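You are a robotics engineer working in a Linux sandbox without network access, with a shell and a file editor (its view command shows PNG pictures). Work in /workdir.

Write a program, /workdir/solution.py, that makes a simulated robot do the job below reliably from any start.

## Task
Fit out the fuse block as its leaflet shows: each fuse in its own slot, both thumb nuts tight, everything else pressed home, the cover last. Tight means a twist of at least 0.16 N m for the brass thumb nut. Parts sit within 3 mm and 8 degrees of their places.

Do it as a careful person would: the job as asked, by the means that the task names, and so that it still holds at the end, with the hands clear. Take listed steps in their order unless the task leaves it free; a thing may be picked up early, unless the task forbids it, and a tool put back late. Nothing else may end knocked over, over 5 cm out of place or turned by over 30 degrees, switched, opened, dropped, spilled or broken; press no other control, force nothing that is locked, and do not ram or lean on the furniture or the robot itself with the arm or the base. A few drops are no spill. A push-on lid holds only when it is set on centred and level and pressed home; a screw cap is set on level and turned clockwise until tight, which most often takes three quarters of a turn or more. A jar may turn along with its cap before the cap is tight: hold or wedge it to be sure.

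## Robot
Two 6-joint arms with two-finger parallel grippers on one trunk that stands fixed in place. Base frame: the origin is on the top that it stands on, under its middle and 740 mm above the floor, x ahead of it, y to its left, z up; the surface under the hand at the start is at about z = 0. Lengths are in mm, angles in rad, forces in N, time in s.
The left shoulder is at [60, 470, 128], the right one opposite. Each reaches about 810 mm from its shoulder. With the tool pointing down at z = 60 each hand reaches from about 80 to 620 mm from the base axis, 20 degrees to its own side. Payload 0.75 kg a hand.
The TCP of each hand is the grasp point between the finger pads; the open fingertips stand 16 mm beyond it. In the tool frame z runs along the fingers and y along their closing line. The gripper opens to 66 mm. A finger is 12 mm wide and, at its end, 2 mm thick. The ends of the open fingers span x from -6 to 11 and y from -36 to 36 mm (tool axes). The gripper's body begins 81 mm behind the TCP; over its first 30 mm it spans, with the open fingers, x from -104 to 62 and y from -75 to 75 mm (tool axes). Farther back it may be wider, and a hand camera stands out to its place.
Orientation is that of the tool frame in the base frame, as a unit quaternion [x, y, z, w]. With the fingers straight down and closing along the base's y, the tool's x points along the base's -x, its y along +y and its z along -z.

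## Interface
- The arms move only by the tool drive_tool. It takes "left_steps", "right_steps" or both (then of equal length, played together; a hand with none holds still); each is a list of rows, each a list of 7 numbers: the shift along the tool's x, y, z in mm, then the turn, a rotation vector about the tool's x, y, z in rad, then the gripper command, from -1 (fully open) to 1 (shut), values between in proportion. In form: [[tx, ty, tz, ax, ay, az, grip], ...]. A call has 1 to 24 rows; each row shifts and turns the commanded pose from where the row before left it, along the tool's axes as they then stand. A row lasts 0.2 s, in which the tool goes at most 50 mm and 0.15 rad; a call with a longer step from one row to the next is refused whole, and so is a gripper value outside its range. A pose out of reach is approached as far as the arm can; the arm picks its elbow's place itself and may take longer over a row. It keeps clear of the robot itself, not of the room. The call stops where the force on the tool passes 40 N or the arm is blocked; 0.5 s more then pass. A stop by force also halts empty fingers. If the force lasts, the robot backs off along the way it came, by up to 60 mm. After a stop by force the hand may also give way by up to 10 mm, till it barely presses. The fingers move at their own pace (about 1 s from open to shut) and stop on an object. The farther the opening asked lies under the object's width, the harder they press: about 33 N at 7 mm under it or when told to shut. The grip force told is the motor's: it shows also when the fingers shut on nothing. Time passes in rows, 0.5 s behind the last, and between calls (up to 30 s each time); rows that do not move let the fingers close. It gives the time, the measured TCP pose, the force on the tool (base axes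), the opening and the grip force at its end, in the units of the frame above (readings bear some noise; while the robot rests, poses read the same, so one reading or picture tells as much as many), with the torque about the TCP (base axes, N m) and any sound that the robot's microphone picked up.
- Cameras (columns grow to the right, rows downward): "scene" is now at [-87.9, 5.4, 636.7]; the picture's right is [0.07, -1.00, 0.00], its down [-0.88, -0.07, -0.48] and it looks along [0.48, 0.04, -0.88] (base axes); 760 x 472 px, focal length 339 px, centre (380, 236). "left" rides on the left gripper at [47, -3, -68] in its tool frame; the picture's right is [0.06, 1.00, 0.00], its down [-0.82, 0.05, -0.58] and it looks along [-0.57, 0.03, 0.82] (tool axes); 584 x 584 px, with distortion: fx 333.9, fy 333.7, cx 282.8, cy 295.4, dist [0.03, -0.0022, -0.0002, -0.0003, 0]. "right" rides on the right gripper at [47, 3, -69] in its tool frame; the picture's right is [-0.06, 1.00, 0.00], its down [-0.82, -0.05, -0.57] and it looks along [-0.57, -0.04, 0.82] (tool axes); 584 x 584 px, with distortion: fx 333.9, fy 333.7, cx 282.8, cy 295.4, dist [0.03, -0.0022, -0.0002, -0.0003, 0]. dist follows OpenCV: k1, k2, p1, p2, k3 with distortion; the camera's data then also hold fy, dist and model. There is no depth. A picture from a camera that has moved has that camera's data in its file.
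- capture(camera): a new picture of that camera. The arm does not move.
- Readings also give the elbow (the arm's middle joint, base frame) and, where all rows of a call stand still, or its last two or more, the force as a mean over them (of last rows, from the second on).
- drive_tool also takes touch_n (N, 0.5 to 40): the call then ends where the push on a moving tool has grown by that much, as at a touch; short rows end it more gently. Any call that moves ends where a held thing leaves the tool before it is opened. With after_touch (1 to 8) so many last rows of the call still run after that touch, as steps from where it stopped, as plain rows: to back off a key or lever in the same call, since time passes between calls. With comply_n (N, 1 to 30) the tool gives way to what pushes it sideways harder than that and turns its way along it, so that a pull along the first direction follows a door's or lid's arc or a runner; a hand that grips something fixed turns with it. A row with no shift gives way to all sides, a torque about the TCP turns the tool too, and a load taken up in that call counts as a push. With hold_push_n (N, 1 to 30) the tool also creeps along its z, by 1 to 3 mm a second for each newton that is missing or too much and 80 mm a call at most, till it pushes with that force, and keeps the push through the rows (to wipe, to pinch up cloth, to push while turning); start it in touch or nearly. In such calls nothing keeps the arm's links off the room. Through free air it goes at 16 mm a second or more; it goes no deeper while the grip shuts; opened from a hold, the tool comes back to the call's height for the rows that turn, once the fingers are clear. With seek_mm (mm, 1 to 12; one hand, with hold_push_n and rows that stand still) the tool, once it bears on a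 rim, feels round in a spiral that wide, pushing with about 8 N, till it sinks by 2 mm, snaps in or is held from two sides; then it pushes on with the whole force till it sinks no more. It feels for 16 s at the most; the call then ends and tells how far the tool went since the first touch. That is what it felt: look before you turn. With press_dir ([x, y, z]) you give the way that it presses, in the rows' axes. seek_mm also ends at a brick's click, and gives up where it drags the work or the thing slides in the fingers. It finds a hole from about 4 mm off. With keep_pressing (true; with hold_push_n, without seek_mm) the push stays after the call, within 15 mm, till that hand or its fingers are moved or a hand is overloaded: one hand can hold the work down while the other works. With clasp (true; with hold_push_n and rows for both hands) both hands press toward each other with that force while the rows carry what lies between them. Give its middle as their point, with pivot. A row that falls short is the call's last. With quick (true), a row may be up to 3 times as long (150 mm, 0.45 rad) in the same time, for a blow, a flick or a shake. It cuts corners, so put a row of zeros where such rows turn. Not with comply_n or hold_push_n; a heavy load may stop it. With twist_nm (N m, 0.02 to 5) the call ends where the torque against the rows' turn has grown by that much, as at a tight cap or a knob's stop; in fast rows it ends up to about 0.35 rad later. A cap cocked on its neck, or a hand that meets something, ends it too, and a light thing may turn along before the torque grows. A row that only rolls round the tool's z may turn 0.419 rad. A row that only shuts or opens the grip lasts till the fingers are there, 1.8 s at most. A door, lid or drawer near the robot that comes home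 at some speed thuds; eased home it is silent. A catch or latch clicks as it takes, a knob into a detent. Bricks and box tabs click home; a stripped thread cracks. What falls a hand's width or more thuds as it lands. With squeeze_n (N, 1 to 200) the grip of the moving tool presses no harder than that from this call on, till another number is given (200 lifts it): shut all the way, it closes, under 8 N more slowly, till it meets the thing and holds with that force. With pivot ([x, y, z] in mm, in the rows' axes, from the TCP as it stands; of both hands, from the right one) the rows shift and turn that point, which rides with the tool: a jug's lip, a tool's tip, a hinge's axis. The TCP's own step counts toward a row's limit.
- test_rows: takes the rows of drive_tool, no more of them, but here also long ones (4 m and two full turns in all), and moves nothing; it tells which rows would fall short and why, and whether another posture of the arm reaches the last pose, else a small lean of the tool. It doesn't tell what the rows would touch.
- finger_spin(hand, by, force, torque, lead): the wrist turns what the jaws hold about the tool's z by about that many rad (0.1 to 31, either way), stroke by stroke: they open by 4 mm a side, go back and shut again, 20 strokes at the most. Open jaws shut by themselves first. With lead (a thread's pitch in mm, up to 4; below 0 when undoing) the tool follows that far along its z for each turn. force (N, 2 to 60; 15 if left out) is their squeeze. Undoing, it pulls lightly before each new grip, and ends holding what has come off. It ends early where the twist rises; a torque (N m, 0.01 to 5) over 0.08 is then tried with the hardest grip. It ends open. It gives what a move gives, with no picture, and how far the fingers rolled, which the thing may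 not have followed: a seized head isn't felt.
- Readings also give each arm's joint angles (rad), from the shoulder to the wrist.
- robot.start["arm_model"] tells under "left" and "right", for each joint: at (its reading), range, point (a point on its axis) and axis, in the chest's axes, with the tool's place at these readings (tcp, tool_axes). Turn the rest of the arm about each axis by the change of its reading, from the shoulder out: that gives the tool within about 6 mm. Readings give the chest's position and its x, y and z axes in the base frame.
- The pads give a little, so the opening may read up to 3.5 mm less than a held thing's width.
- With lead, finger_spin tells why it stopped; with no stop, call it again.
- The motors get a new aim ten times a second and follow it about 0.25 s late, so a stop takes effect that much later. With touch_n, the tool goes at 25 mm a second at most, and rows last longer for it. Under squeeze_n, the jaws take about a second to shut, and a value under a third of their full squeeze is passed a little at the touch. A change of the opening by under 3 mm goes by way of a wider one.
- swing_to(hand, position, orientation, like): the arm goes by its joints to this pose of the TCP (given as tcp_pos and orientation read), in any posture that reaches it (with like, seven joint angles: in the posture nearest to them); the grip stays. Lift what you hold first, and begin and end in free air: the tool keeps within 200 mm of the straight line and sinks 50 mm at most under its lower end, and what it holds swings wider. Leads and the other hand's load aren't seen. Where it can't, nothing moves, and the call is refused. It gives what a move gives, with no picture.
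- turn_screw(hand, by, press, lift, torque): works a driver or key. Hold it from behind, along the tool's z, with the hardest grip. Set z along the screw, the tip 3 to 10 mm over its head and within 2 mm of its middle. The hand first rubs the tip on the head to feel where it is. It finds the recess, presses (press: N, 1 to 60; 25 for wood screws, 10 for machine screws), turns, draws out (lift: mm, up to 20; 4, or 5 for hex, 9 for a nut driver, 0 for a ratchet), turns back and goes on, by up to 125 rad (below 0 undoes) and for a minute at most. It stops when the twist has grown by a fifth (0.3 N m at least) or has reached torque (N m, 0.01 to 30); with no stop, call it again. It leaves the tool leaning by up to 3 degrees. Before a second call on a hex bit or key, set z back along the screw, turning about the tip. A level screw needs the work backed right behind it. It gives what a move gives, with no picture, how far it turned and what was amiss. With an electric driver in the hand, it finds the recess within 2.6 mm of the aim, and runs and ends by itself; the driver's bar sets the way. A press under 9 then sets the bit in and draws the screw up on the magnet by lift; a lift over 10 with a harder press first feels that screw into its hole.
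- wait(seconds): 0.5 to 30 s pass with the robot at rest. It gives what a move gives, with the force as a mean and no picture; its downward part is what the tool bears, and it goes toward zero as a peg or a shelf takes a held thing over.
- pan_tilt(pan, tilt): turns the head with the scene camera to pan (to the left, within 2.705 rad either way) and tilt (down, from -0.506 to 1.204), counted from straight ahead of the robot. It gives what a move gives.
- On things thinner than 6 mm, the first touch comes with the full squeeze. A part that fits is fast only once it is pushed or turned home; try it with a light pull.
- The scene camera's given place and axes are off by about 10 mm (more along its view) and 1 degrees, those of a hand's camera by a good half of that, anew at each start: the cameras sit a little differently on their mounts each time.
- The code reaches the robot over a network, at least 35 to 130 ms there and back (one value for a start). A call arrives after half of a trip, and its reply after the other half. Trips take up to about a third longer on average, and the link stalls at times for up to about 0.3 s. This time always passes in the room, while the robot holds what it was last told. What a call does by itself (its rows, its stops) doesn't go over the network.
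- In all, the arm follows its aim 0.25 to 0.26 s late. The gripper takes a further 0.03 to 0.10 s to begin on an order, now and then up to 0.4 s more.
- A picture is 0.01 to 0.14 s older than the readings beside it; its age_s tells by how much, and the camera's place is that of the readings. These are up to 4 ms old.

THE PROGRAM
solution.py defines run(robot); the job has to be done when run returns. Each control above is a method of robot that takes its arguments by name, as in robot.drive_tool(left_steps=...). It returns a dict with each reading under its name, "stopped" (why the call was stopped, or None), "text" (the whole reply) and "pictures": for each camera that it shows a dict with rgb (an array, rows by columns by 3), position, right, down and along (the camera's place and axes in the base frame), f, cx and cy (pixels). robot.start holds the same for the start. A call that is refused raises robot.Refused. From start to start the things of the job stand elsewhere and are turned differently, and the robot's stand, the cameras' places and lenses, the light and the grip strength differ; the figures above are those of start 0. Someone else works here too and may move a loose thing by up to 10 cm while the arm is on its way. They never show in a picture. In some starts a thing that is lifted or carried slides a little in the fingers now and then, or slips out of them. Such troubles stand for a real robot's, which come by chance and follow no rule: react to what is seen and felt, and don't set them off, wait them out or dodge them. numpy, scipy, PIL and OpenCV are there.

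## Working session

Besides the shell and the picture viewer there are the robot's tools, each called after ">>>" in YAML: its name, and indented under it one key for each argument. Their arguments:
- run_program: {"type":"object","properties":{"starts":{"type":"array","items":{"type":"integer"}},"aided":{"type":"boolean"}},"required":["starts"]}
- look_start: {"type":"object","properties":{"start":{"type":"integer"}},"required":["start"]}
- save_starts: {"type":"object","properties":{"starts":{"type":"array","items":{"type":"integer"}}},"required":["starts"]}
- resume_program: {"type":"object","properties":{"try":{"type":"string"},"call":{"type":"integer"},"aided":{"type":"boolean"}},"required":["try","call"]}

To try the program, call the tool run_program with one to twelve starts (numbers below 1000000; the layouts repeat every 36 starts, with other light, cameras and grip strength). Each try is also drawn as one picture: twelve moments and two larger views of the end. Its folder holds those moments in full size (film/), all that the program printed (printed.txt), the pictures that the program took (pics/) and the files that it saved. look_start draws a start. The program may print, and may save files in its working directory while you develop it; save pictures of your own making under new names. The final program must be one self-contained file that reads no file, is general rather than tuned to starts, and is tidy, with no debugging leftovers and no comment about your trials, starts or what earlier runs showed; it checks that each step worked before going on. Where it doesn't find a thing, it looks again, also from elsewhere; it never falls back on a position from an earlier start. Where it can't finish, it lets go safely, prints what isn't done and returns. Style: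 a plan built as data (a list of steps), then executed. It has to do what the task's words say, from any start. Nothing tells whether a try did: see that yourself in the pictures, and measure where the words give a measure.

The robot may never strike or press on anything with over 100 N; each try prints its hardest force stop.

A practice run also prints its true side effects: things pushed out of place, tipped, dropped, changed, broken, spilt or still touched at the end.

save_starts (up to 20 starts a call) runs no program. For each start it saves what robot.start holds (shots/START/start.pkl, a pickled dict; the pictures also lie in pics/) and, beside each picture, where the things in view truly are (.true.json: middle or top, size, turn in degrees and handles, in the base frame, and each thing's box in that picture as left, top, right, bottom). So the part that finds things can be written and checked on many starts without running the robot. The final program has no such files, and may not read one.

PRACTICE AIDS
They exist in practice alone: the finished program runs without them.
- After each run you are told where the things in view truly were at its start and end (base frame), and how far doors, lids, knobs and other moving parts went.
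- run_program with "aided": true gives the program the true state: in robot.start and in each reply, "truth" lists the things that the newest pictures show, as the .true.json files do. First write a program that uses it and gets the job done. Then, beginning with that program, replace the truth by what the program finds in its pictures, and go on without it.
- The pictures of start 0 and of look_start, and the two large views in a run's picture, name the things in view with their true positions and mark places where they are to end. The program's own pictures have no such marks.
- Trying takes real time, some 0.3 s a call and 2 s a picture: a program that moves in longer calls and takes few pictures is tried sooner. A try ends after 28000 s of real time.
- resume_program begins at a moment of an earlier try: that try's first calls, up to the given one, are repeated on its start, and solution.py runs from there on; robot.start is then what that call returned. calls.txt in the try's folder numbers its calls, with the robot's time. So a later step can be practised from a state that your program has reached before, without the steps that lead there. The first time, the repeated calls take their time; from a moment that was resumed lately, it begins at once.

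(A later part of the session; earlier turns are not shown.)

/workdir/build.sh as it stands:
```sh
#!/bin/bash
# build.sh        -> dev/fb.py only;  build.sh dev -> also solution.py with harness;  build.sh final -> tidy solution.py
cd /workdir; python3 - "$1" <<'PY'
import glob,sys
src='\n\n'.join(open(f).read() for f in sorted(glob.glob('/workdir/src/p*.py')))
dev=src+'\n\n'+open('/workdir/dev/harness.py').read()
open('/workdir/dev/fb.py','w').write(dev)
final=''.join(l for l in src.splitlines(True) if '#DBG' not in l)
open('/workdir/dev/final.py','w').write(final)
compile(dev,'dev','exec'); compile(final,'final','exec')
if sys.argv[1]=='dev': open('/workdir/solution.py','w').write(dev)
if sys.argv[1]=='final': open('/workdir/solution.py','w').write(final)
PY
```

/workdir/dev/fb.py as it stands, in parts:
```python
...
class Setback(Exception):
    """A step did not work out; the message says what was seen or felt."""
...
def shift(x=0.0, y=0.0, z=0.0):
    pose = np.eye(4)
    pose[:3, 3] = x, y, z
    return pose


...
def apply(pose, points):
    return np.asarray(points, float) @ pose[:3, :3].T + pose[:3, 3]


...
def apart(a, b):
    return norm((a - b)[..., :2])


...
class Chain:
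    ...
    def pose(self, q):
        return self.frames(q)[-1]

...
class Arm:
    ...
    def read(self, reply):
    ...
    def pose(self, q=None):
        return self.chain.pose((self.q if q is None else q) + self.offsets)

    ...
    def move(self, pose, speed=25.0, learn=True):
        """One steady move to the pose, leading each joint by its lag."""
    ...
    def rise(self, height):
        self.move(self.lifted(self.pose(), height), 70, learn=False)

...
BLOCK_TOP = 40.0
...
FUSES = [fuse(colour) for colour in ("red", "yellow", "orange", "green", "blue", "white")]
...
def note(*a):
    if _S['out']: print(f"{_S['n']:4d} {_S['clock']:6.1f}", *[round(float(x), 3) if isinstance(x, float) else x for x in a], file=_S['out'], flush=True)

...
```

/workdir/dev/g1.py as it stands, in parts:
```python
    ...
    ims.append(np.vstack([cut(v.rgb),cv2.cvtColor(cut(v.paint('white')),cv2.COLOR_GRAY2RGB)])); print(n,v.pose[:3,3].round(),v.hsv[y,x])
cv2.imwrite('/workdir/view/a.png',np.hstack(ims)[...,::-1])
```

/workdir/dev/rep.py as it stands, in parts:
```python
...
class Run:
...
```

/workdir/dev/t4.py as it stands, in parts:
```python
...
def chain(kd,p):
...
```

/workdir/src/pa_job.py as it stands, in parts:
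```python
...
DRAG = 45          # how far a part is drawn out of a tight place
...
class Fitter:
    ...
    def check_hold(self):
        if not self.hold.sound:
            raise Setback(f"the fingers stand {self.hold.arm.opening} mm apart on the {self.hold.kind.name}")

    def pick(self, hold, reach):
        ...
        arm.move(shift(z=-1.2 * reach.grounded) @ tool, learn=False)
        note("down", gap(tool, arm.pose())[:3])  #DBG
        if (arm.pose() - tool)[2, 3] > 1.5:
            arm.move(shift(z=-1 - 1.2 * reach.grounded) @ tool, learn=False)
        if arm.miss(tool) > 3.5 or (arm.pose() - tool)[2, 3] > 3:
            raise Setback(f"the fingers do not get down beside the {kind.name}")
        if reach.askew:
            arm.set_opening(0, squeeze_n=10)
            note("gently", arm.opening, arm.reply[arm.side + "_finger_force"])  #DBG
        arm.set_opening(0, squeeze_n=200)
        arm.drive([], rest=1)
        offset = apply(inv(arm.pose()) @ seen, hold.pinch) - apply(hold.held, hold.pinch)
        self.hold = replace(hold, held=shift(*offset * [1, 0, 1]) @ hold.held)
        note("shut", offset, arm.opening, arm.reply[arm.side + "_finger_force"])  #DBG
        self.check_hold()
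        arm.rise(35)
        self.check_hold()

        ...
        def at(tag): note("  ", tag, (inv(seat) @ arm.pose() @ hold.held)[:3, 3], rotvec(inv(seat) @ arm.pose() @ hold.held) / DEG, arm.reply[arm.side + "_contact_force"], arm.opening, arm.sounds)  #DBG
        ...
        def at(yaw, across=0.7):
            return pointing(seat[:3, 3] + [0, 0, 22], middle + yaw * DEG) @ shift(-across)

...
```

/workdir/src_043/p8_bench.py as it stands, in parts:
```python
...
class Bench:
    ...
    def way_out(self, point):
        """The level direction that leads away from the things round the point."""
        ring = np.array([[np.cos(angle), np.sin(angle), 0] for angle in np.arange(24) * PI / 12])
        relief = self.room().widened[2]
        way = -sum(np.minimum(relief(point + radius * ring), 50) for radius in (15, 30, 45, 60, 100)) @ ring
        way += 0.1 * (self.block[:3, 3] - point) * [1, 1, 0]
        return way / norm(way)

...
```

>>> run_program:
  starts: [256,257,258,259,260,261,262,263,264,265]
  aided: false

```text
start 256: the program ran to its end; ended at 2171 s after 1168 calls; force stops 0; side effects: none; picture: runs/043_start256/film.png
truly, at the start (base frame, mm): main fuse strip middle [265.0, -339.0, 7.0], turned 59.0 degrees; orange fuse middle [426.0, 328.0, 3.0], turned -101.0 degrees; red fuse middle [423.0, 112.0, 3.0], turned 46.0 degrees; blue fuse middle [476.0, 79.0, 3.0], turned 83.0 degrees; yellow fuse middle [207.0, 311.0, 3.0], turned -24.0 degrees; white fuse middle [435.0, 188.0, 3.0], turned 48.0 degrees; green fuse middle [159.0, 75.0, 3.0], turned -128.0 degrees; black relay middle [430.0, -31.0, 18.0], turned 165.0 degrees; black relay middle [168.0, 226.0, 18.0], turned 21.0 degrees; silver flasher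 can middle [461.0, 33.0, 22.0], turned 71.0 degrees; brass thumb nut middle [300.0, -248.0, 7.0], turned 160.0 degrees; red stud boot middle [103.0, -145.0, 7.0], turned -67.0 degrees; brass thumb nut middle [154.0, -84.0, 7.0], turned -45.0 degrees; red stud boot middle [233.0, -106.0, 7.0], turned -63.0 degrees; clear cover middle [509.0, -217.0, 48.0], turned -116.0 degrees; leaflet middle [605.0, 221.0, 133.0], turned -89.0 degrees
truly, at the end (base frame, mm): main fuse strip middle [294.0, -18.0, 50.0], turned -91.0 degrees; orange fuse middle [271.0, 85.0, 43.0], turned -90.0 degrees; red fuse middle [271.0, 131.0, 43.0], turned -90.0 degrees; blue fuse middle [271.0, 39.0, 43.0], turned -90.0 degrees; yellow fuse middle [271.0, 108.0, 43.0], turned -90.0 degrees; white fuse middle [271.0, 16.0, 43.0], turned -90.0 degrees; green fuse middle [271.0, 62.0, 43.0], turned -90.0 degrees; black relay middle [317.0, 124.0, 49.0], turned 180.0 degrees; black relay middle [317.0, 80.0, 49.0], turned -1.0 degrees; silver flasher can middle [317.0, 34.0, 52.0], turned -92.0 degrees; brass thumb nut middle [323.0, -18.0, 51.0], turned -93.0 degrees; red stud boot middle [323.0, -18.0, 66.0], turned 35.0 degrees; brass thumb nut middle [267.0, -18.0, 51.0], turned 46.0 degrees; red stud boot middle [267.0, -18.0, 66.0], turned 149.0 degrees; clear cover middle [295.0, 55.0, 62.0], turned -90.0 degrees; fuse rest middle [320.0, 355.0, 7.0], turned -90.0 degrees
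The block is fitted out.

start 257: the program ran to its end; ended at 2281 s after 1245 calls; force stops 0; side effects: none; picture: runs/043_start257/film.png
truly, at the start (base frame, mm): main fuse strip middle [402.0, -240.0, 7.0], turned 162.0 degrees; orange fuse middle [120.0, 134.0, 3.0], turned -175.0 degrees; red fuse middle [177.0, 185.0, 3.0], turned 155.0 degrees; blue fuse middle [439.0, 294.0, 3.0], turned 13.0 degrees; white fuse middle [494.0, 387.0, 3.0], turned -86.0 degrees; green fuse middle [254.0, -162.0, 11.0], turned 78.0 degrees; black relay middle [437.0, 6.0, 18.0], turned 20.0 degrees; black relay middle [390.0, 104.0, 18.0], turned -134.0 degrees; silver flasher can middle [90.0, 201.0, 22.0], turned 88.0 degrees; brass thumb nut middle [427.0, -132.0, 7.0], turned -104.0 degrees; red stud boot middle [222.0, -268.0, 7.0], turned 87.0 degrees; red stud boot middle [92.0, -351.0, 7.0], turned -124.0 degrees; clear cover middle [570.0, -316.0, 48.0], turned 70.0 degrees; fuse rest middle [320.0, 255.0, 7.0], turned -90.0 degrees; leaflet middle [600.0, 53.0, 133.0], turned -86.0 degrees
truly, at the end (base frame, mm): main fuse strip middle [294.0, -119.0, 50.0], turned -90.0 degrees; orange fuse middle [271.0, -15.0, 43.0], turned -90.0 degrees; red fuse middle [271.0, 31.0, 43.0], turned -90.0 degrees; blue fuse middle [271.0, -61.0, 43.0], turned -90.0 degrees; yellow fuse middle [271.0, 8.0, 43.0], turned -90.0 degrees; white fuse middle [271.0, -84.0, 43.0], turned -90.0 degrees; green fuse middle [271.0, -38.0, 43.0], turned -90.0 degrees; black relay middle [317.0, 24.0, 48.0], turned 90.0 degrees; black relay middle [317.0, -20.0, 48.0], turned 90.0 degrees; silver flasher can middle [317.0, -66.0, 52.0], turned 91.0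 degrees; brass thumb nut middle [267.0, -118.0, 51.0], turned -54.0 degrees; red stud boot middle [323.0, -118.0, 66.0], turned -135.0 degrees; brass thumb nut middle [323.0, -118.0, 51.0], turned 71.0 degrees; red stud boot middle [267.0, -118.0, 66.0], turned 130.0 degrees; clear cover middle [295.0, -45.0, 62.0], turned -90.0 degrees; fuse rest middle [320.0, 255.0, 7.0], turned -90.0 degrees
The block is fitted out.

start 258: the program ran to its end; ended at 2206 s after 1158 calls; force stops 0; side effects: none; picture: runs/043_start258/film.png
truly, at the start (base frame, mm): main fuse strip middle [162.0, -355.0, 7.0], turned -116.0 degrees; orange fuse middle [430.0, 326.0, 3.0], turned -128.0 degrees; blue fuse middle [194.0, 96.0, 3.0], turned 37.0 degrees; yellow fuse middle [503.0, 402.0, 3.0], turned -41.0 degrees; white fuse middle [404.0, -47.0, 3.0], turned -131.0 degrees; green fuse middle [469.0, 148.0, 3.0], turned 156.0 degrees; black relay middle [163.0, 174.0, 18.0], turned -144.0 degrees; black relay middle [471.0, 260.0, 18.0], turned -26.0 degrees; silver flasher can middle [476.0, 91.0, 22.0], turned 4.0 degrees; brass thumb nut middle [90.0, -64.0, 7.0], turned 84.0 degrees; red stud boot middle [300.0, -98.0, 7.0], turned -72.0 degrees; brass thumb nut middle [231.0, -201.0, 7.0], turned -162.0 degrees; red stud boot middle [389.0, -146.0, 7.0], turned -31.0 degrees; clear cover middle [526.0, -287.0, 48.0], turned -81.0 degrees; fuse rest middle [320.0, 355.0, 7.0], turned -90.0 degrees; leaflet middle [634.0, 135.0, 133.0], turned -90.0 degrees
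truly, at the end (base frame, mm): main fuse strip middle [294.0, -18.0, 50.0], turned -92.0 degrees; orange fuse middle [271.0, 85.0, 43.0], turned -90.0 degrees; red fuse middle [271.0, 131.0, 43.0], turned -90.0 degrees; blue fuse middle [271.0, 39.0, 43.0], turned -90.0 degrees; yellow fuse middle [271.0, 108.0, 43.0], turned -90.0 degrees; white fuse middle [271.0, 16.0, 43.0], turned -90.0 degrees; green fuse middle [271.0, 62.0, 43.0], turned -90.0 degrees; black relay middle [317.0, 80.0, 48.0], turned 180.0 degrees; black relay middle [317.0, 124.0, 48.0], turned -89.0 degrees; silver flasher can middle [317.0, 34.0, 52.0], turned 89.0 degrees; brass thumb nut middle [323.0, -18.0, 51.0], turned -126.0 degrees; red stud boot middle [267.0, -18.0, 66.0], turned -78.0 degrees; brass thumb nut middle [267.0, -18.0, 51.0], turned -58.0 degrees; red stud boot middle [323.0, -18.0, 66.0], turned 122.0 degrees; clear cover middle [295.0, 55.0, 62.0], turned -90.0 degrees; fuse rest middle [320.0, 355.0, 7.0], turned -90.0 degrees
The block is fitted out.

start 259: the program ran to its end; ended at 1969 s after 1167 calls; force stops 0; side effects: none; picture: runs/043_start259/film.png
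truly, at the start (base frame, mm): main fuse strip middle [431.0, -197.0, 7.0], turned -12.0 degrees; orange fuse middle [207.0, 21.0, 11.0], turned -92.0 degrees; red fuse middle [177.0, 427.0, 3.0], turned -119.0 degrees; blue fuse middle [233.0, 371.0, 3.0], turned 76.0 degrees; yellow fuse middle [339.0, 11.0, 10.0], turned -174.0 degrees; white fuse middle [456.0, 202.0, 3.0], turned 171.0 degrees; black relay middle [413.0, 261.0, 18.0], turned -23.0 degrees; black relay middle [253.0, 50.0, 18.0], turned -54.0 degrees; silver flasher can middle [122.0, -31.0, 22.0], turned 22.0 degrees; brass thumb nut middle [255.0, -318.0, 7.0], turned 137.0 degrees; red stud boot middle [145.0, -249.0, 7.0], turned -143.0 degrees; brass thumb nut middle [190.0, -296.0, 7.0], turned -133.0 degrees; red stud boot middle [113.0, -170.0, 7.0], turned -87.0 degrees; clear cover middle [414.0, -384.0, 48.0], turned 69.0 degrees; fuse rest middle [270.0, 205.0, 7.0], turned -90.0 degrees; leaflet middle [584.0, -15.0, 133.0], turned -90.0 degrees
truly, at the end (base frame, mm): main fuse strip middle [244.0, -168.0, 50.0], turned -91.0 degrees; orange fuse middle [221.0, -65.0, 43.0], turned -90.0 degrees; red fuse middle [221.0, -19.0, 43.0], turned -90.0 degrees; blue fuse middle [221.0, -111.0, 43.0], turned -90.0 degrees; yellow fuse middle [221.0, -42.0, 43.0], turned 90.0 degrees; white fuse middle [221.0, -134.0, 43.0], turned -90.0 degrees; green fuse middle [221.0, -88.0, 43.0], turned -90.0 degrees; black relay middle [267.0, -70.0, 48.0], turned -1.0 degrees; black relay middle [267.0, -26.0, 48.0], turned 90.0 degrees; silver flasher can middle [267.0, -116.0, 52.0], turned -92.0 degrees; brass thumb nut middle [217.0, -168.0, 51.0], turned 62.0 degrees; red stud boot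 middle [273.0, -168.0, 66.0], turned -155.0 degrees; brass thumb nut middle [273.0, -168.0, 51.0], turned 117.0 degrees; red stud boot middle [217.0, -168.0, 66.0], turned -95.0 degrees; clear cover middle [245.0, -95.0, 62.0], turned 90.0 degrees; fuse rest middle [270.0, 205.0, 7.0], turned -90.0 degrees
The block is fitted out.

start 260: the program ran to its end; ended at 2053 s after 932 calls; force stops 0; side effects: none; picture: runs/043_start260/film.png
truly, at the start (base frame, mm): orange fuse middle [380.0, 313.0, 3.0], turned -87.0 degrees; blue fuse middle [317.0, -37.0, 3.0], turned -79.0 degrees; white fuse middle [101.0, 24.0, 3.0], turned -44.0 degrees; green fuse middle [375.0, 99.0, 3.0], turned 82.0 degrees; black relay middle [385.0, 182.0, 18.0], turned 86.0 degrees; black relay middle [308.0, 415.0, 18.0], turned -73.0 degrees; silver flasher can middle [3.0, 114.0, 22.0], turned 160.0 degrees; brass thumb nut middle [175.0, -402.0, 7.0], turned 66.0 degrees; red stud boot middle [305.0, -134.0, 7.0], turned 140.0 degrees; brass thumb nut middle [153.0, -353.0, 7.0], turned 146.0 degrees; red stud boot middle [136.0, -302.0, 7.0], turned -146.0 degrees; clear cover middle [327.0, -410.0, 48.0], turned -78.0 degrees; fuse rest middle [220.0, 205.0, 7.0], turned -90.0 degrees
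truly, at the end (base frame, mm): main fuse strip middle [194.0, -168.0, 50.0], turned -91.0 degrees; orange fuse middle [380.0, 313.0, 3.0], turned -87.0 degrees; yellow fuse middle [63.0, -58.0, 3.0], turned -95.0 degrees; white fuse middle [101.0, 24.0, 3.0], turned -44.0 degrees; green fuse middle [375.0, 99.0, 3.0], turned 82.0 degrees; black relay middle [385.0, 182.0, 18.0], turned 86.0 degrees; black relay middle [308.0, 415.0, 18.0], turned -73.0 degrees; silver flasher can middle [3.0, 114.0, 22.0], turned 160.0 degrees; brass thumb nut middle [102.0, -403.0, 7.0], turned 62.0 degrees; red stud boot middle [305.0, -134.0, 7.0], turned 140.0 degrees; brass thumb nut middle [223.0, -168.0, 51.0], turned 77.0 degrees; red stud boot middle [136.0, -302.0, 7.0], turned -146.0 degrees; clear cover middle [327.0, -410.0, 48.0], turned -78.0 degrees; fuse rest middle [220.0, 205.0, 7.0], turned -90.0 degrees
Setback: the thumb nut is not where it was seen.
Setback: the right arm stopped in row 5 (right hand): the held thing left the tool.
Setback: the right arm stopped in row 5 (right hand): the held thing left the tool.
Setback: the right arm stopped in row 5 (right hand): the held thing left the tool.
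Setback: no thumb nut is to be seen.
Stopped: no thumb nut is to be seen. Not fitted: thumb nut at (-28, -73); stud boot at (28, -73); stud boot at (-28, -73); white fuse at (-24, -39); blue fuse at (-24, -16); green fuse at (-24, 7); orange fuse at (-24, 30); yellow fuse at (-24, 53); red fuse at (-24, 76); relay at (22, 69); relay at (22, 25); flasher at (22, -21); cover at (0, 0).

start 261: the program ran to its end; ended at 2308 s after 1194 calls; force stops 0; side effects: none; picture: runs/043_start261/film.png
truly, at the start (base frame, mm): orange fuse middle [315.0, 421.0, 3.0], turned -32.0 degrees; red fuse middle [158.0, 247.0, 3.0], turned 107.0 degrees; yellow fuse middle [485.0, 204.0, 3.0], turned -47.0 degrees; white fuse middle [206.0, 307.0, 3.0], turned -81.0 degrees; green fuse middle [305.0, 108.0, 3.0], turned 167.0 degrees; black relay middle [435.0, 76.0, 18.0], turned 3.0 degrees; black relay middle [379.0, -4.0, 18.0], turned 155.0 degrees; brass thumb nut middle [461.0, -11.0, 7.0], turned 28.0 degrees; red stud boot middle [287.0, -406.0, 7.0], turned 38.0 degrees; brass thumb nut middle [417.0, -112.0, 7.0], turned 30.0 degrees; red stud boot middle [397.0, -198.0, 7.0], turned -96.0 degrees; clear cover middle [546.0, -241.0, 48.0], turned -27.0 degrees; fuse rest middle [320.0, 255.0, 7.0], turned -90.0 degrees; leaflet middle [622.0, 118.0, 133.0], turned -93.0 degrees
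truly, at the end (base frame, mm): main fuse strip middle [294.0, -119.0, 50.0], turned 90.0 degrees; orange fuse middle [271.0, -15.0, 43.0], turned -90.0 degrees; red fuse middle [271.0, 31.0, 43.0], turned -90.0 degrees; blue fuse middle [271.0, -61.0, 43.0], turned -90.0 degrees; yellow fuse middle [271.0, 8.0, 43.0], turned -90.0 degrees; white fuse middle [271.0, -84.0, 43.0], turned -90.0 degrees; green fuse middle [271.0, -38.0, 43.0], turned -90.0 degrees; black relay middle [317.0, 24.0, 49.0], turned 89.0 degrees; black relay middle [317.0, -20.0, 49.0], turned 90.0 degrees; silver flasher can middle [317.0, -66.0, 52.0], turned -90.0 degrees; brass thumb nut middle [323.0, -118.0, 51.0], turned -18.0 degrees; red stud boot middle [323.0, -118.0, 66.0], turned -45.0 degrees; brass thumb nut middle [267.0, -118.0, 51.0], turned 76.0 degrees; red stud boot middle [267.0, -118.0, 66.0], turned 37.0 degrees; clear cover middle [295.0, -45.0, 62.0], turned -90.0 degrees; fuse rest middle [320.0, 255.0, 7.0], turned -90.0 degrees
The block is fitted out.

start 262: the program ran to its end; ended at 2056 s after 1103 calls; force stops 0; side effects: none; picture: runs/043_start262/film.png
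truly, at the start (base frame, mm): main fuse strip middle [182.0, -268.0, 7.0], turned -145.0 degrees; orange fuse middle [354.0, 437.0, 3.0], turned 19.0 degrees; red fuse middle [149.0, 37.0, 3.0], turned -171.0 degrees; blue fuse middle [450.0, 203.0, 3.0], turned -71.0 degrees; yellow fuse middle [424.0, 19.0, 3.0], turned -19.0 degrees; white fuse middle [139.0, 118.0, 3.0], turned -166.0 degrees; green fuse middle [390.0, 17.0, 3.0], turned 51.0 degrees; black relay middle [179.0, 376.0, 18.0], turned -49.0 degrees; black relay middle [454.0, 302.0, 18.0], turned -11.0 degrees; silver flasher can middle [486.0, 65.0, 22.0], turned -164.0 degrees; brass thumb nut middle [458.0, -164.0, 7.0], turned -130.0 degrees; red stud boot middle [530.0, -388.0, 7.0], turned 143.0 degrees; brass thumb nut middle [183.0, -197.0, 7.0], turned -105.0 degrees; red stud boot middle [461.0, -102.0, 7.0], turned 104.0 degrees; clear cover middle [412.0, -317.0, 48.0], turned -80.0 degrees; fuse rest middle [320.0, 255.0, 7.0], turned -90.0 degrees
truly, at the end (base frame, mm): main fuse strip middle [294.0, -119.0, 50.0], turned 90.0 degrees; orange fuse middle [271.0, -15.0, 43.0], turned -90.0 degrees; red fuse middle [271.0, 31.0, 43.0], turned -90.0 degrees; blue fuse middle [271.0, -61.0, 43.0], turned -90.0 degrees; yellow fuse middle [271.0, 8.0, 43.0], turned -90.0 degrees; white fuse middle [271.0, -84.0, 43.0], turned -90.0 degrees; green fuse middle [271.0, -38.0, 43.0], turned -90.0 degrees; black relay middle [317.0, 24.0, 48.0], turned 180.0 degrees; black relay middle [317.0, -20.0, 49.0], turned 180.0 degrees; silver flasher can middle [317.0, -66.0, 52.0], turned -90.0 degrees; brass thumb nut middle [323.0, -118.0, 51.0], turned -49.0 degrees; red stud boot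 middle [267.0, -118.0, 66.0], turned 11.0 degrees; brass thumb nut middle [267.0, -118.0, 51.0], turned 163.0 degrees; red stud boot middle [323.0, -118.0, 66.0], turned -136.0 degrees; clear cover middle [295.0, -45.0, 62.0], turned -90.0 degrees; fuse rest middle [320.0, 255.0, 7.0], turned -90.0 degrees
The block is fitted out.

start 263: the program ran to its end; ended at 2381 s after 1195 calls; force stops 0; side effects: none; picture: runs/043_start263/film.png
truly, at the start (base frame, mm): main fuse strip middle [393.0, -142.0, 7.0], turned -28.0 degrees; orange fuse middle [106.0, -6.0, 3.0], turned -1.0 degrees; red fuse middle [123.0, 184.0, 3.0], turned 98.0 degrees; blue fuse middle [377.0, 391.0, 3.0], turned 131.0 degrees; yellow fuse middle [393.0, -62.0, 3.0], turned 35.0 degrees; white fuse middle [391.0, -17.0, 3.0], turned -112.0 degrees; green fuse middle [31.0, 297.0, 3.0], turned 144.0 degrees; black relay middle [350.0, 30.0, 18.0], turned 99.0 degrees; black relay middle [385.0, 80.0, 18.0], turned 170.0 degrees; silver flasher can middle [328.0, -126.0, 22.0], turned 37.0 degrees; red stud boot middle [424.0, -310.0, 7.0], turned 117.0 degrees; brass thumb nut middle [60.0, -323.0, 7.0], turned 60.0 degrees; red stud boot middle [274.0, -342.0, 7.0], turned -80.0 degrees; clear cover middle [508.0, -455.0, 48.0], turned -167.0 degrees; fuse rest middle [270.0, 205.0, 7.0], turned -90.0 degrees; leaflet middle [554.0, -48.0, 133.0], turned -84.0 degrees
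truly, at the end (base frame, mm): main fuse strip middle [244.0, -169.0, 50.0], turned -90.0 degrees; orange fuse middle [221.0, -65.0, 43.0], turned -90.0 degrees; red fuse middle [221.0, -19.0, 43.0], turned -90.0 degrees; blue fuse middle [221.0, -111.0, 43.0], turned -90.0 degrees; yellow fuse middle [221.0, -42.0, 43.0], turned -90.0 degrees; white fuse middle [221.0, -134.0, 43.0], turned -90.0 degrees; green fuse middle [221.0, -88.0, 43.0], turned -90.0 degrees; black relay middle [267.0, -26.0, 49.0], turned 0.0 degrees; black relay middle [267.0, -70.0, 48.0], turned -90.0 degrees; silver flasher can middle [267.0, -116.0, 52.0], turned -91.0 degrees; brass thumb nut middle [273.0, -168.0, 51.0], turned 131.0 degrees; red stud boot middle [217.0, -168.0, 66.0], turned -166.0 degrees; brass thumb nut middle [217.0, -168.0, 51.0], turned -53.0 degrees; red stud boot middle [273.0, -168.0, 66.0], turned -36.0 degrees; clear cover middle [245.0, -95.0, 62.0], turned -90.0 degrees; fuse rest middle [270.0, 205.0, 7.0], turned -90.0 degrees
Setback: the stud boot is not where it was seen.
Setback: the left hand does not settle where it is sent.
Setback: the left hand does not settle where it is sent.
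The block is fitted out.

start 264: the program ran to its end; ended at 2856 s after 1301 calls; force stops 0; side effects: none; picture: runs/043_start264/film.png
truly, at the start (base frame, mm): main fuse strip middle [282.0, -193.0, 7.0], turned 30.0 degrees; red fuse middle [483.0, 254.0, 3.0], turned 178.0 degrees; blue fuse middle [412.0, 294.0, 3.0], turned -144.0 degrees; yellow fuse middle [427.0, 227.0, 3.0], turned -10.0 degrees; white fuse middle [89.0, 356.0, 3.0], turned 75.0 degrees; green fuse middle [440.0, 142.0, 3.0], turned 175.0 degrees; black relay middle [209.0, 174.0, 18.0], turned 39.0 degrees; black relay middle [381.0, 114.0, 18.0], turned 98.0 degrees; silver flasher can middle [84.0, 109.0, 22.0], turned 145.0 degrees; brass thumb nut middle [464.0, -95.0, 7.0], turned 53.0 degrees; red stud boot middle [215.0, -263.0, 7.0], turned -70.0 degrees; brass thumb nut middle [417.0, -36.0, 7.0], turned 122.0 degrees; red stud boot middle [597.0, -235.0, 7.0], turned -102.0 degrees; clear cover middle [400.0, -228.0, 48.0], turned -90.0 degrees; fuse rest middle [320.0, 355.0, 7.0], turned -90.0 degrees; leaflet middle [612.0, 178.0, 133.0], turned -89.0 degrees
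truly, at the end (base frame, mm): main fuse strip middle [294.0, -18.0, 50.0], turned 88.0 degrees; orange fuse middle [530.0, 470.0, 3.0], turned -111.0 degrees; red fuse middle [483.0, 254.0, 3.0], turned 178.0 degrees; blue fuse middle [412.0, 294.0, 3.0], turned -144.0 degrees; yellow fuse middle [427.0, 227.0, 3.0], turned -10.0 degrees; white fuse middle [92.0, 359.0, 3.0], turned 77.0 degrees; green fuse middle [440.0, 142.0, 3.0], turned 175.0 degrees; black relay middle [209.0, 174.0, 18.0], turned 39.0 degrees; black relay middle [381.0, 114.0, 18.0], turned 98.0 degrees; silver flasher can middle [84.0, 109.0, 22.0], turned 145.0 degrees; brass thumb nut middle [323.0, -18.0, 51.0], turned -84.0 degrees; red stud boot middle [323.0, -18.0, 66.0], turned 64.0 degrees; brass thumb nut middle [267.0, -18.0, 51.0], turned 74.0 degrees; red stud boot middle [267.0, -18.0, 66.0], turned 157.0 degrees; clear cover middle [400.0, -230.0, 48.0], turned -90.0 degrees; fuse rest middle [320.0, 355.0, 7.0], turned -90.0 degrees
Setback: the thumb nut is not where it was seen.
Setback: the right arm stopped in row 9 (right hand): the held thing left the tool.
Setback: the fingers do not get down beside the thumb nut.
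Setback: the right arm stopped in row 10 (right hand): the held thing left the tool.
Setback: the left arm stopped in row 10 (left hand): the held thing left the tool.
Setback: the fingers stand 20.9 mm apart on the white fuse.
Setback: the fingers stand 21.2 mm apart on the white fuse.
Setback: no hand gets at the white fuse.
Setback: the fingers stand 21.4 mm apart on the white fuse.
Setback: no hand gets at the white fuse.
Setback: no hand gets at the white fuse.
Setback: no hand gets at the white fuse.
Setback: no hand gets at the white fuse.
Setback: no hand gets at the white fuse.
Setback: no hand gets at the white fuse.
Stopped: the white fuse is not in after 10 attempts. Not fitted: white fuse at (-24, -39); blue fuse at (-24, -16); green fuse at (-24, 7); orange fuse at (-24, 30); yellow fuse at (-24, 53); red fuse at (-24, 76); relay at (22, 69); relay at (22, 25); flasher at (22, -21); cover at (0, 0).

start 265: the program ran to its end; ended at 2119 s after 1222 calls; force stops 0; side effects: none; picture: runs/043_start265/film.png
truly, at the start (base frame, mm): main fuse strip middle [124.0, -345.0, 7.0], turned -55.0 degrees; orange fuse middle [101.0, 320.0, 3.0], turned -63.0 degrees; red fuse middle [362.0, 408.0, 3.0], turned -105.0 degrees; blue fuse middle [472.0, 156.0, 3.0], turned 151.0 degrees; white fuse middle [233.0, -73.0, 18.0], turned -168.0 degrees; green fuse middle [478.0, 324.0, 3.0], turned 89.0 degrees; black relay middle [53.0, 185.0, 18.0], turned 135.0 degrees; black relay middle [377.0, 44.0, 18.0], turned 45.0 degrees; silver flasher can middle [294.0, 96.0, 22.0], turned 59.0 degrees; brass thumb nut middle [471.0, -5.0, 7.0], turned 175.0 degrees; red stud boot middle [224.0, -244.0, 7.0], turned -146.0 degrees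; brass thumb nut middle [101.0, -86.0, 7.0], turned 165.0 degrees; red stud boot middle [48.0, -235.0, 7.0], turned -137.0 degrees; clear cover middle [383.0, -357.0, 48.0], turned 140.0 degrees; fuse rest middle [320.0, 255.0, 7.0], turned -90.0 degrees; leaflet middle [622.0, 82.0, 133.0], turned -87.0 degrees
truly, at the end (base frame, mm): main fuse strip middle [294.0, -118.0, 50.0], turned 89.0 degrees; orange fuse middle [271.0, -15.0, 43.0], turned -90.0 degrees; red fuse middle [271.0, 31.0, 43.0], turned -90.0 degrees; blue fuse middle [271.0, -61.0, 43.0], turned -90.0 degrees; yellow fuse middle [271.0, 8.0, 43.0], turned -90.0 degrees; white fuse middle [271.0, -84.0, 43.0], turned 90.0 degrees; green fuse middle [271.0, -38.0, 43.0], turned -90.0 degrees; black relay middle [317.0, 24.0, 48.0], turned 90.0 degrees; black relay middle [317.0, -20.0, 48.0], turned -89.0 degrees; silver flasher can middle [317.0, -66.0, 52.0], turned -90.0 degrees; brass thumb nut middle [323.0, -118.0, 51.0], turned 125.0 degrees; red stud boot middle [323.0, -118.0, 66.0], turned 97.0 degrees; brass thumb nut middle [267.0, -118.0, 51.0], turned 62.0 degrees; red stud boot middle [267.0, -118.0, 66.0], turned 178.0 degrees; clear cover middle [295.0, -45.0, 62.0], turned -90.0 degrees; fuse rest middle [320.0, 255.0, 7.0], turned -90.0 degrees
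Setback: the white fuse has given way in the fingers.
The block is fitted out.
```

```bash
cd /workdir; cat src/p9_grasp.py; sed -n 18,52p src/p6_parts.py; grep -n "FOOT" src/*.py | cut -c1-170; python3 - <<'E'
import glob,cv2,numpy as np
def pics(s): return sorted(glob.glob(f'/workdir/runs/043_start{s}/pics/*.png'),key=lambda f:int(f.split('/')[-1].split('_')[0]))
ims=[]
for f in [sorted(glob.glob('/workdir/runs/043_start260/film/*.png'))[i] for i in (0,-1)]+[sorted(glob.glob('/workdir/runs/043_start264/film/*.png'))[-1]]+[f for f in pics(264) if 'left' in f][-26::3]:
    im=cv2.imread(f); im=cv2.resize(im,(640,400) if 'film' in f else (426,400)); cv2.putText(im,f.split('/')[-1],(5,20),0,0.6,(0,255,255),2); ims.append(im)
rows=[np.hstack(ims[:3]),np.hstack(ims[3:7]),np.hstack(ims[7:11])]
cv2.imwrite('/workdir/view/a.png',np.vstack([np.pad(r,((0,0),(0,1920-r.shape[1]),(0,0))) for r in rows]))
E
```

```text
# ---------------------------------------------------------------- choosing how to hold a part

STAGE = (22, 47, 0)   # where a fuse is laid on the block, to be taken again at a slant
REGRASP = 3.0         # the cost of putting a part down and taking it again
MARGIN_COSTS = {1: 5.0, 4: 1.2, 10: 0.3, 22: 0.0}
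# Slacks: how a hand may be shifted or turned against a part in its own axes, and about the vertical, and at what cost.
EXACT = ((np.eye(4), 0, 0),)
LOOSE = EXACT + ((shift(z=-3), 0, 3),) + tuple(slack for side in (-1, 1) for slack in (
    (shift(x=side * 3), 0, 1.5), (turn(x=side * 15 * DEG), 0, 3),
    *((shift(x), side * yaw * DEG, cost + abs(x) / 3)
      for yaw, cost in ((14, 5), (26, 7), (38, 10)) for x in (0, -3, 3))))
TOPPLED = EXACT + tuple((turn(y=side * angle * DEG), 0, cost)
                        for side in (-1, 1) for angle, cost in ((35, 2.5), (60, 6)))
ROLLED = EXACT + tuple((turn(x=side * 42 * DEG), 0, 25) for side in (-1, 1))


@dataclass(eq=False)
class Hold:
    """A way in which an arm holds a part."""
    arm: Arm
    kind: Kind
    width: float
    held: np.ndarray    # the part's pose in the tool frame
    pinch: np.ndarray   # the point of the part that lies between the pads
    turns: int
    cost: float

    @property
    def sound(self):
        """Whether the fingers stand as far apart as the part is wide."""
        return abs(self.arm.opening + 1.2 - self.width) < 3

    @property
    def load(self):
        return apply(self.held, np.vstack([solid.points for solid in self.kind.shape] + [self.kind.corners]))


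@dataclass
class Reach:
    """A pose of the hand at a part."""
    cost: float
    part: np.ndarray   # the part's pose, turned about its axis as the hold needs it
    tool: np.ndarray
    opening: float
    grounded: bool     # whether the fingertips come down to what the part lies on
    askew: bool        # whether the closing fingers have to turn the part


def holds(arms, kind):
    """All holds, but for turns of the part that leave it the same."""
    (height, beyond), (along_x, along_y, along_z) = kind.pinch, kind.widths
    grips = [(along_x, height, turn(z=PI / 2), 0, 180), (along_y, height, np.eye(4), 0, 180)]
    grips += [(along_z, np.ptp(kind.corners[:, 2]) / 2, turn(x=side * PI / 2), 1.5, 180) for side in (-1, 1)]
    if kind is STRIP:   # its plate lets the fingers at the ends of the body only from above
        grips[0] = along_x, height + 2.5, turn(z=PI / 2), 4, 45
    return [Hold(arm, kind, width, inv(shift(z=z) @ jaws @ turn(y=tip * DEG) @ DOWN @ shift(*[0, 0, beyond] - TIP)),
                 np.array([0, 0, z]), kind.turns, cost)
            for arm in arms for width, z, jaws, cost, most in grips if width
            for tip in range(-165, 181, 15) if abs(tip) <= most]


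def way_in(arm, tool):
    """The direction from which the open fingers come to the pose, between their own planes."""
    up = arm.upward(tool)
    return up - (up @ tool[:3, 1]) * tool[:3, 1]


def headroom(kind, part, tool):
    """How far the hand has to rise from its pose for the fingertips to clear the part."""
    return apply(part, kind.corners)[:, 2].max() - apply(tool, TIP)[2] + 6


def best_reach(hold, pose, room, slacks=EXACT, seating=False, shunned=()):
    """The cheapest pose in which the hand has that hold on a part at the pose, or None."""
    arm, kind, best = hold.arm, hold.kind, None
    pinch = shift(*apply(hold.held, hold.pinch))
    for (slack, yaw, cost), spin in product(slacks, range(hold.turns)):
        part = pose @ turn(z=2 * PI * spin / hold.turns)
        tool = nudge(part @ inv(hold.held) @ pinch @ slack, [0, 0, 0, 0, 0, yaw]) @ inv(pinch)
        lean = np.arccos(np.clip(-tool[2, 2], -1, 1)) / DEG
        if lean > (kind.lean + 12 if seating else 50):
            continue
        cost += hold.cost + (lean / 20) ** 2 + 6 * (lean > 38 and tool[2, 3] < BLOCK_TOP)
        if not seating:   # better if the fingers close level, and if the camera sees the part from above
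            cost += 6 * abs(tool[2, 1]) + 0.5 * ((tool @ arm.mount)[2, 2] > -0.4)
        cost += 5 * sum(norm(gap(tool, other) * LEVER) < 30 for other in shunned)
        if (best and cost >= best.cost) or arm.solve(tool) is None:
            continue
        if slacks is TOPPLED or slacks is ROLLED:
            tool = shift(z=np.min(apply(part, kind.corners)[:, 2]) - np.min(apply(tool, hold.load)[:, 2])) @ tool
        across, along, _ = np.abs(apply(inv(tool) @ part, kind.corners)).T
        span = 2 * np.max(along[across < 22], initial=0) * (yaw != 0)
        if span > hold.width + 14:
            continue
        for play, extra in ((8, 0),) if seating else ((14, 0), (7, 1)):
            opening = min(max(hold.width + play, span + 2 + play / 2), FULL_OPENING)
            hand = hand_points(opening)
            tips = apply(tool, hand[hand[:, 2] > TIP[2] - 10])
            rise = np.max(room.widened[0](tips) + 0.5 - tips[:, 2])
            raised = shift(z=max(rise, 0)) @ tool
            above = shift(*20 * way_in(arm, raised)) @ raised
            highest = shift(z=(kind.entry if seating else headroom(kind, part, raised)) + 9) @ raised
            postures = [arm.solve(raised), arm.solve(above), arm.solve(highest)]
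            from_foot = arm.from_foot(raised, opening)
            if (rise > (1.5 if seating else 4.5) or from_foot < FOOT or any(q is None for q in postures)
                    or abs(postures[0] - postures[1]).max() > 1):
                continue
            total = cost + extra + MARGIN_COSTS.get(room.margin(raised, hand), np.inf)
            total += 0.1 / min(map(arm.leeway, postures)) + 0.1 * max(0, FOOT_BULGE - from_foot)
            total += 1.5 * max(0, rise - 1.5) * (lean < 38)
            overlap = TIP[2] - apply(inv(raised) @ part, hold.pinch)[2]
            total += 4 * abs(yaw) * max(0, 2.5 - overlap)   # a shallow grip squeezes out a part that lies askew
            if (total < (best.cost if best else np.inf)
                    and (from_foot > FOOT_BULGE + 6 or arm.admits([above, raised], opening))):
                best = Reach(total, part, raised, opening, rise > 0, yaw != 0)
    return best


def put_slacks(kind):
    return TOPPLED if kind in FUSES else ROLLED if kind is STRIP else EXACT


def stages(bench, kind):
    """The poses in which a part may be put down on its way."""
    poses = [kind.laid(spot, turn(z=quarter * PI / 2) @ lie)
             for spot, free in bench.free_spots() if free > kind.radius + 8
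             for lie in kind.lies[:1 if kind in FUSES else None]
             for quarter in range(1 if lie is not ON_SIDE and kind.turns > 2 else 4)]
    if kind in FUSES:
        poses += [bench.block @ kind.laid(np.array(STAGE), turn(z=yaw) @ ON_SIDE) for yaw in (0, PI)]
    return poses


def plan_pick(bench, room, kind, pose, seat, shunned):
    """The cheapest way from the pose to the seat: the first hold, its reach, and where to put it down (or None)."""
    def reaches(place, **options):
        return {hold: reach for hold in choices if (reach := best_reach(hold, place, room, **options))}

    def cheapest(picks):
        return min(((reach.cost + onward[hold][0], hold) for hold, reach in picks.items() if hold in onward),
                   key=lambda choice: choice[0], default=(np.inf, None))

    choices = holds(bench.arms, kind)
    picks = reaches(pose, slacks=LOOSE, shunned=shunned)
    onward = {hold: (reach.cost, None) for hold, reach in reaches(seat, seating=True).items()}
    least = min((reach.cost for reach in picks.values()), default=np.inf) + min(onward.values(), default=[0])[0]
    if cheapest(picks)[0] > least + REGRASP:
        stops = [(stage, reaches(stage, slacks=put_slacks(kind)), reaches(stage, shunned=shunned))
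                 for stage in stages(bench, kind)]
        for stage, puts, retakes in 3 * stops:
            rest = REGRASP + cheapest(retakes)[0]
            for hold, put in puts.items():
                if put.cost + rest < onward.get(hold, [np.inf])[0]:
                    onward[hold] = put.cost + rest, stage
    _, hold = cheapest(picks)
    note("plan", kind.name, len(picks), _)  #DBG
    return hold and (hold, picks[hold], onward[hold][1])
    entry: float          # how high over its seat it meets the studs or the slots
    bite: float           # how far beyond that it is first sent
    push: float           # the force that snaps it home, in N (0: it only rests there)
    lean: float = 30      # how far the hand may lean to fit it, in degrees

    @cached_property
    def corners(self):
        return np.vstack([solid.corners for solid in self.shape] + [np.zeros(3)])

    @cached_property
    def middle(self):
        return self.shape[0].corners.mean(0)

    @cached_property
    def radius(self):
        return norm(self.corners[:, :2]).max()

    def laid(self, point, attitude):
        """The pose in that attitude that rests on the height of the point, with the body over it."""
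        middle = apply(attitude, self.middle)
        return shift(*point - np.r_[middle[:2], apply(attitude, self.corners)[:, 2].min()]) @ attitude

    def things(self, pose):
        return [apply(pose, solid.corners) for solid in self.shape]


def blades(length, height, places, paint):
    return [box(length, 0.8, 0, height, paint=paint, at=place) for place in places]


def fuse(colour):
    shape = [box(18.4, 5.8, 7.9, 19.8, paint=colour)] + blades(4.8, 7.9, [shift(-4.63), shift(4.63)], None)
    return Kind(f"{colour} fuse", shape, colour, (13, 13, 5), 0.4 if colour == "white" else 0.33, 2,
                (ON_SIDE, ON_HEAD, UPRIGHT, ON_END), (19, 6, 20), (15.5, 3.5), 7, 1.5, 20, lean=45)

src/p2_arm.py:8:FOOT, FOOT_BULGE = 108, 138   # an arm lets its fingers come to within this of its own axis: at best, and in any pose
src/p2_arm.py:122:        return outward / norm(outward) * np.clip((FOOT_BULGE + 30 - norm(outward)) / 20, 0, 0.7) + [0, 0, 1]
src/p5_room.py:115:                    barred = pose[2, 3] < 120 and arm.from_foot(pose, arm.opening) < FOOT_BULGE
src/p9_grasp.py:105:            if (rise > (1.5 if seating else 4.5) or from_foot < FOOT or any(q is None for q in postures)
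src/p9_grasp.py:109:            total += 0.1 / min(map(arm.leeway, postures)) + 0.1 * max(0, FOOT_BULGE - from_foot)
src/p9_grasp.py:114:                    and (from_foot > FOOT_BULGE + 6 or arm.admits([above, raised], opening))):
src/pa_job.py:102:                    and arm.from_foot(tool, 0) > FOOT + 18):
```

View /workdir/view/a.png

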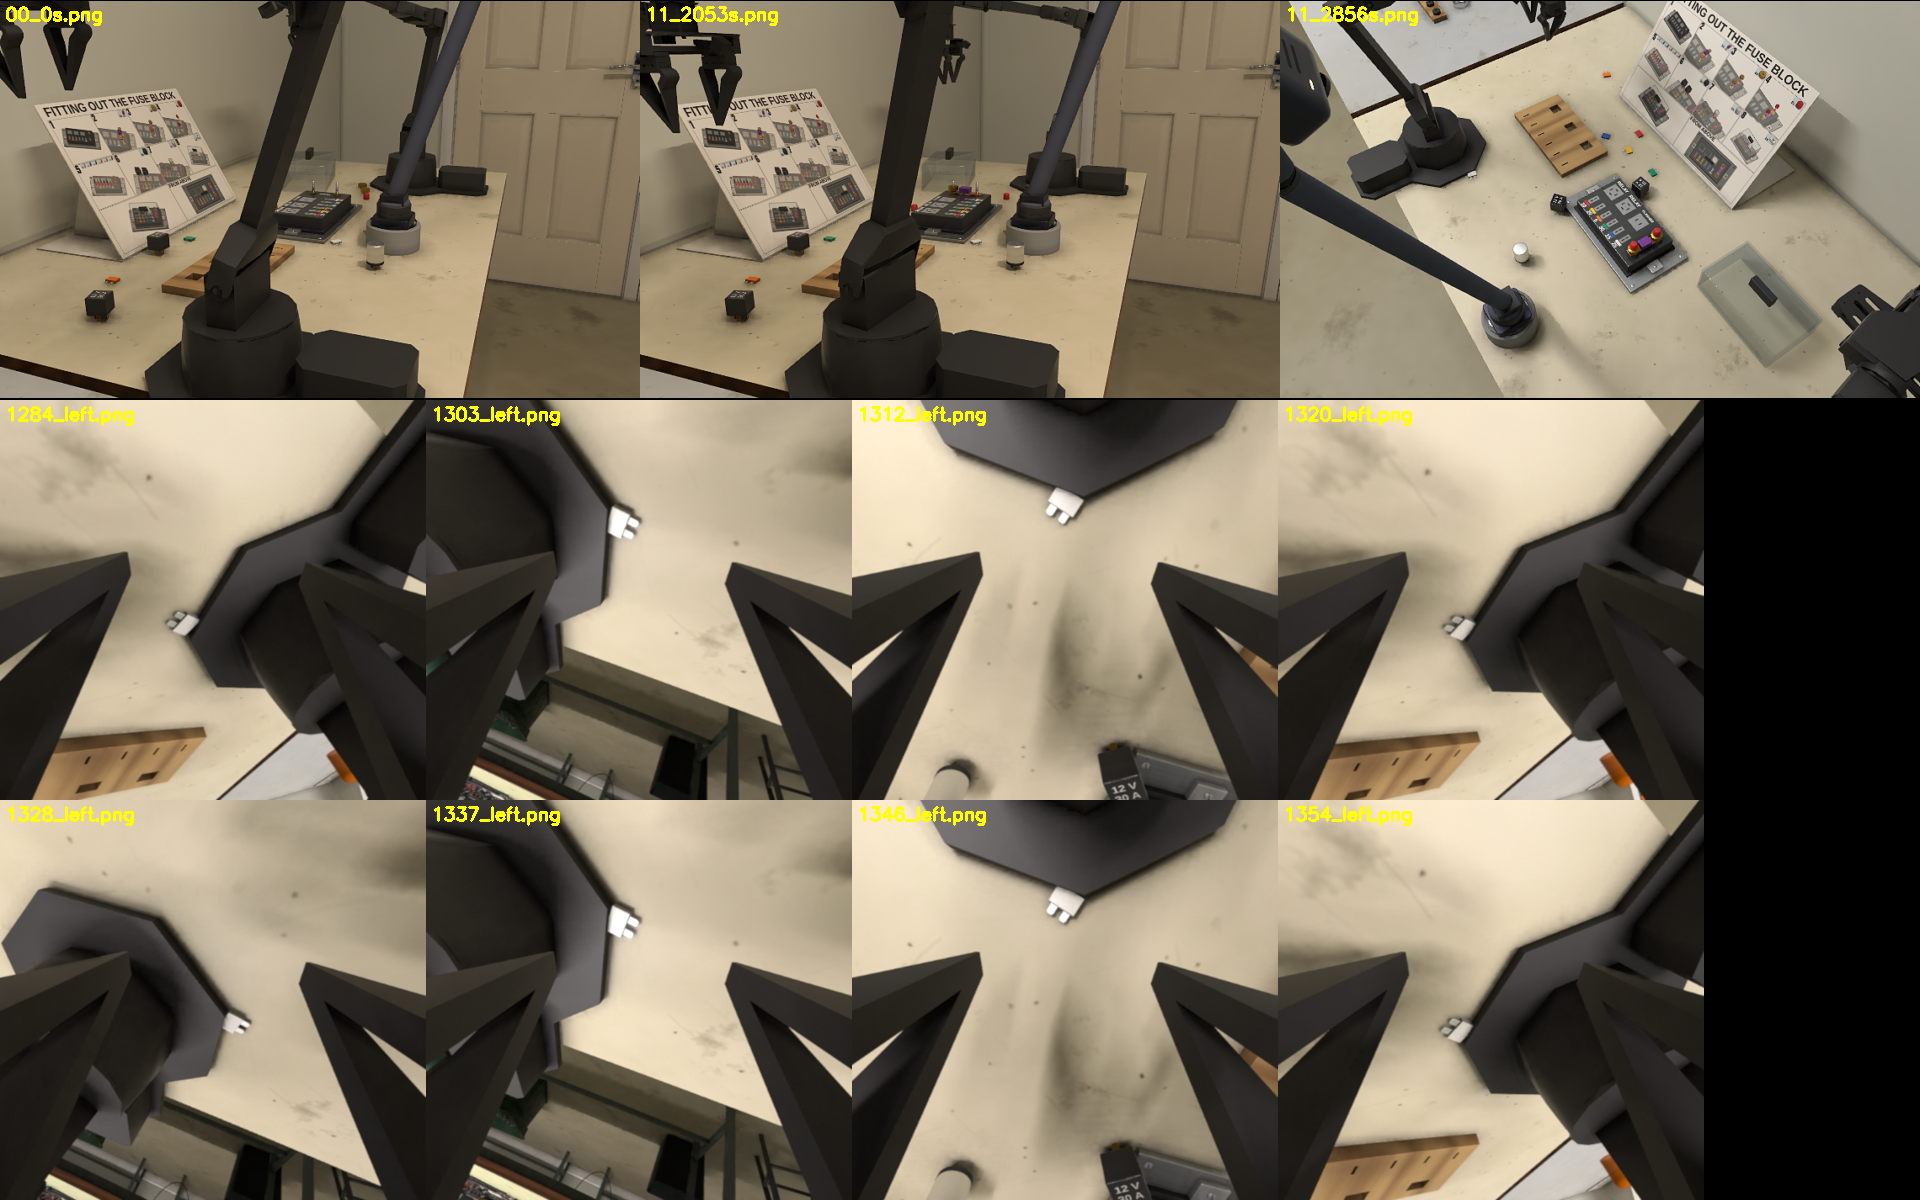

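```bash
cd /workdir && grep -n "def way_out" -A16 src/p8_bench.py; python3 - <<'E'
f='/workdir/src/pa_job.py'
s=open(f).read()
a='''arm.reply[arm.side + "_finger_force"])  #DBG
        self.check_hold()
        arm.rise(35)
'''
b='''arm.reply[arm.side + "_finger_force"])  #DBG
        if kind in FUSES and tool[2, 3] < BLOCK_TOP and not hold.sound and 0 < arm.opening - hold.width < 8:
            way = self.bench.way_out(apply(seen, kind.middle))
            arm.move(shift(*DRAG * way + [0, 0, 3]) @ arm.pose(), learn=False)
            raise Setback(f"the {kind.name} lay askew in the fingers and was drawn into the open")
        self.check_hold()
        arm.rise(35)
'''
assert s.count(a)==1; open(f,'w').write(s.replace(a,b))
E
./build.sh && cd dev && timeout 100 python3 - <<'E' 2>&1 | tail -12
from rep import *
R=Run('036_start245'); b=R.at(60)
for p in ([90,357,3],[100,-350,3],[175,440,3],[20,355,3]):
    w=b.way_out(np.array(p,float)); sh=b.arms[p[1]<0].chain.shoulder
    print(p,w,round(float(apart(np.array(p),sh))),round(float(apart(np.array(p)+DRAG*w,sh))))
E
```

```text
260:    def way_out(self, point):
261-        """The level direction that leads away from the things round the point."""
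262-        ring = np.array([[np.cos(angle), np.sin(angle), 0] for angle in np.arange(24) * PI / 12])
263-        relief = self.room().widened[2]
264-        way = -sum(np.minimum(relief(point + radius * ring), 50) for radius in (15, 30, 45, 60, 100)) @ ring
265-        way += 0.1 * (self.block[:3, 3] - point) * [1, 1, 0]
266-        return way / norm(way)
267-
268-    def free_spots(self):
269-        """Points on the table with room round them: some that both arms reach, some close to either."""
270-        grid = np.mgrid[60:500:5, -480:480:5].transpose(1, 2, 0) + [0, self.block[1, 3]]
271-        free = 5 * cv2.distanceTransform(np.uint8(self.room().widened[1](grid) == 0), cv2.DIST_L2, 5)
272-        spans = np.array([apart(grid, arm.chain.shoulder[:2]) for arm in self.arms])
273-        spots = []
274-        for excess, enough in [(spans.max(0) - 560, 60)] * 3 + [(np.abs(span - 380) - 80, 130) for span in spans]:
275-            score = np.minimum(free, enough) - 0.5 * np.maximum(excess, 0) - 0.02 * apart(grid, self.block[:2, 3])
276-            for spot, _ in spots:
[90, 357, 3] [ 0.27 -0.96  0.  ] 117 162
[100, -350, 3] [0.33 0.94 0.  ] 126 171
[175, 440, 3] [ 0.96 -0.28  0.  ] 119 164
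[20, 355, 3] [-0.14 -0.99  0.  ] 122 166
```

```bash
cd /workdir && ./build.sh final && diff final_043.py solution.py; awk 'length>120' solution.py; python3 dev/unused.py | head -3; grep -c "note(\|DBG\|open(" solution.py; cp solution.py final_044.py
```

```text
1622a1623,1626
>         if kind in FUSES and tool[2, 3] < BLOCK_TOP and not hold.sound and 0 < arm.opening - hold.width < 8:
>             way = self.bench.way_out(apply(seen, kind.middle))
>             arm.move(shift(*DRAG * way + [0, 0, 3]) @ arm.pose(), learn=False)
>             raise Setback(f"the {kind.name} lay askew in the fingers and was drawn into the open")
def run
0
```

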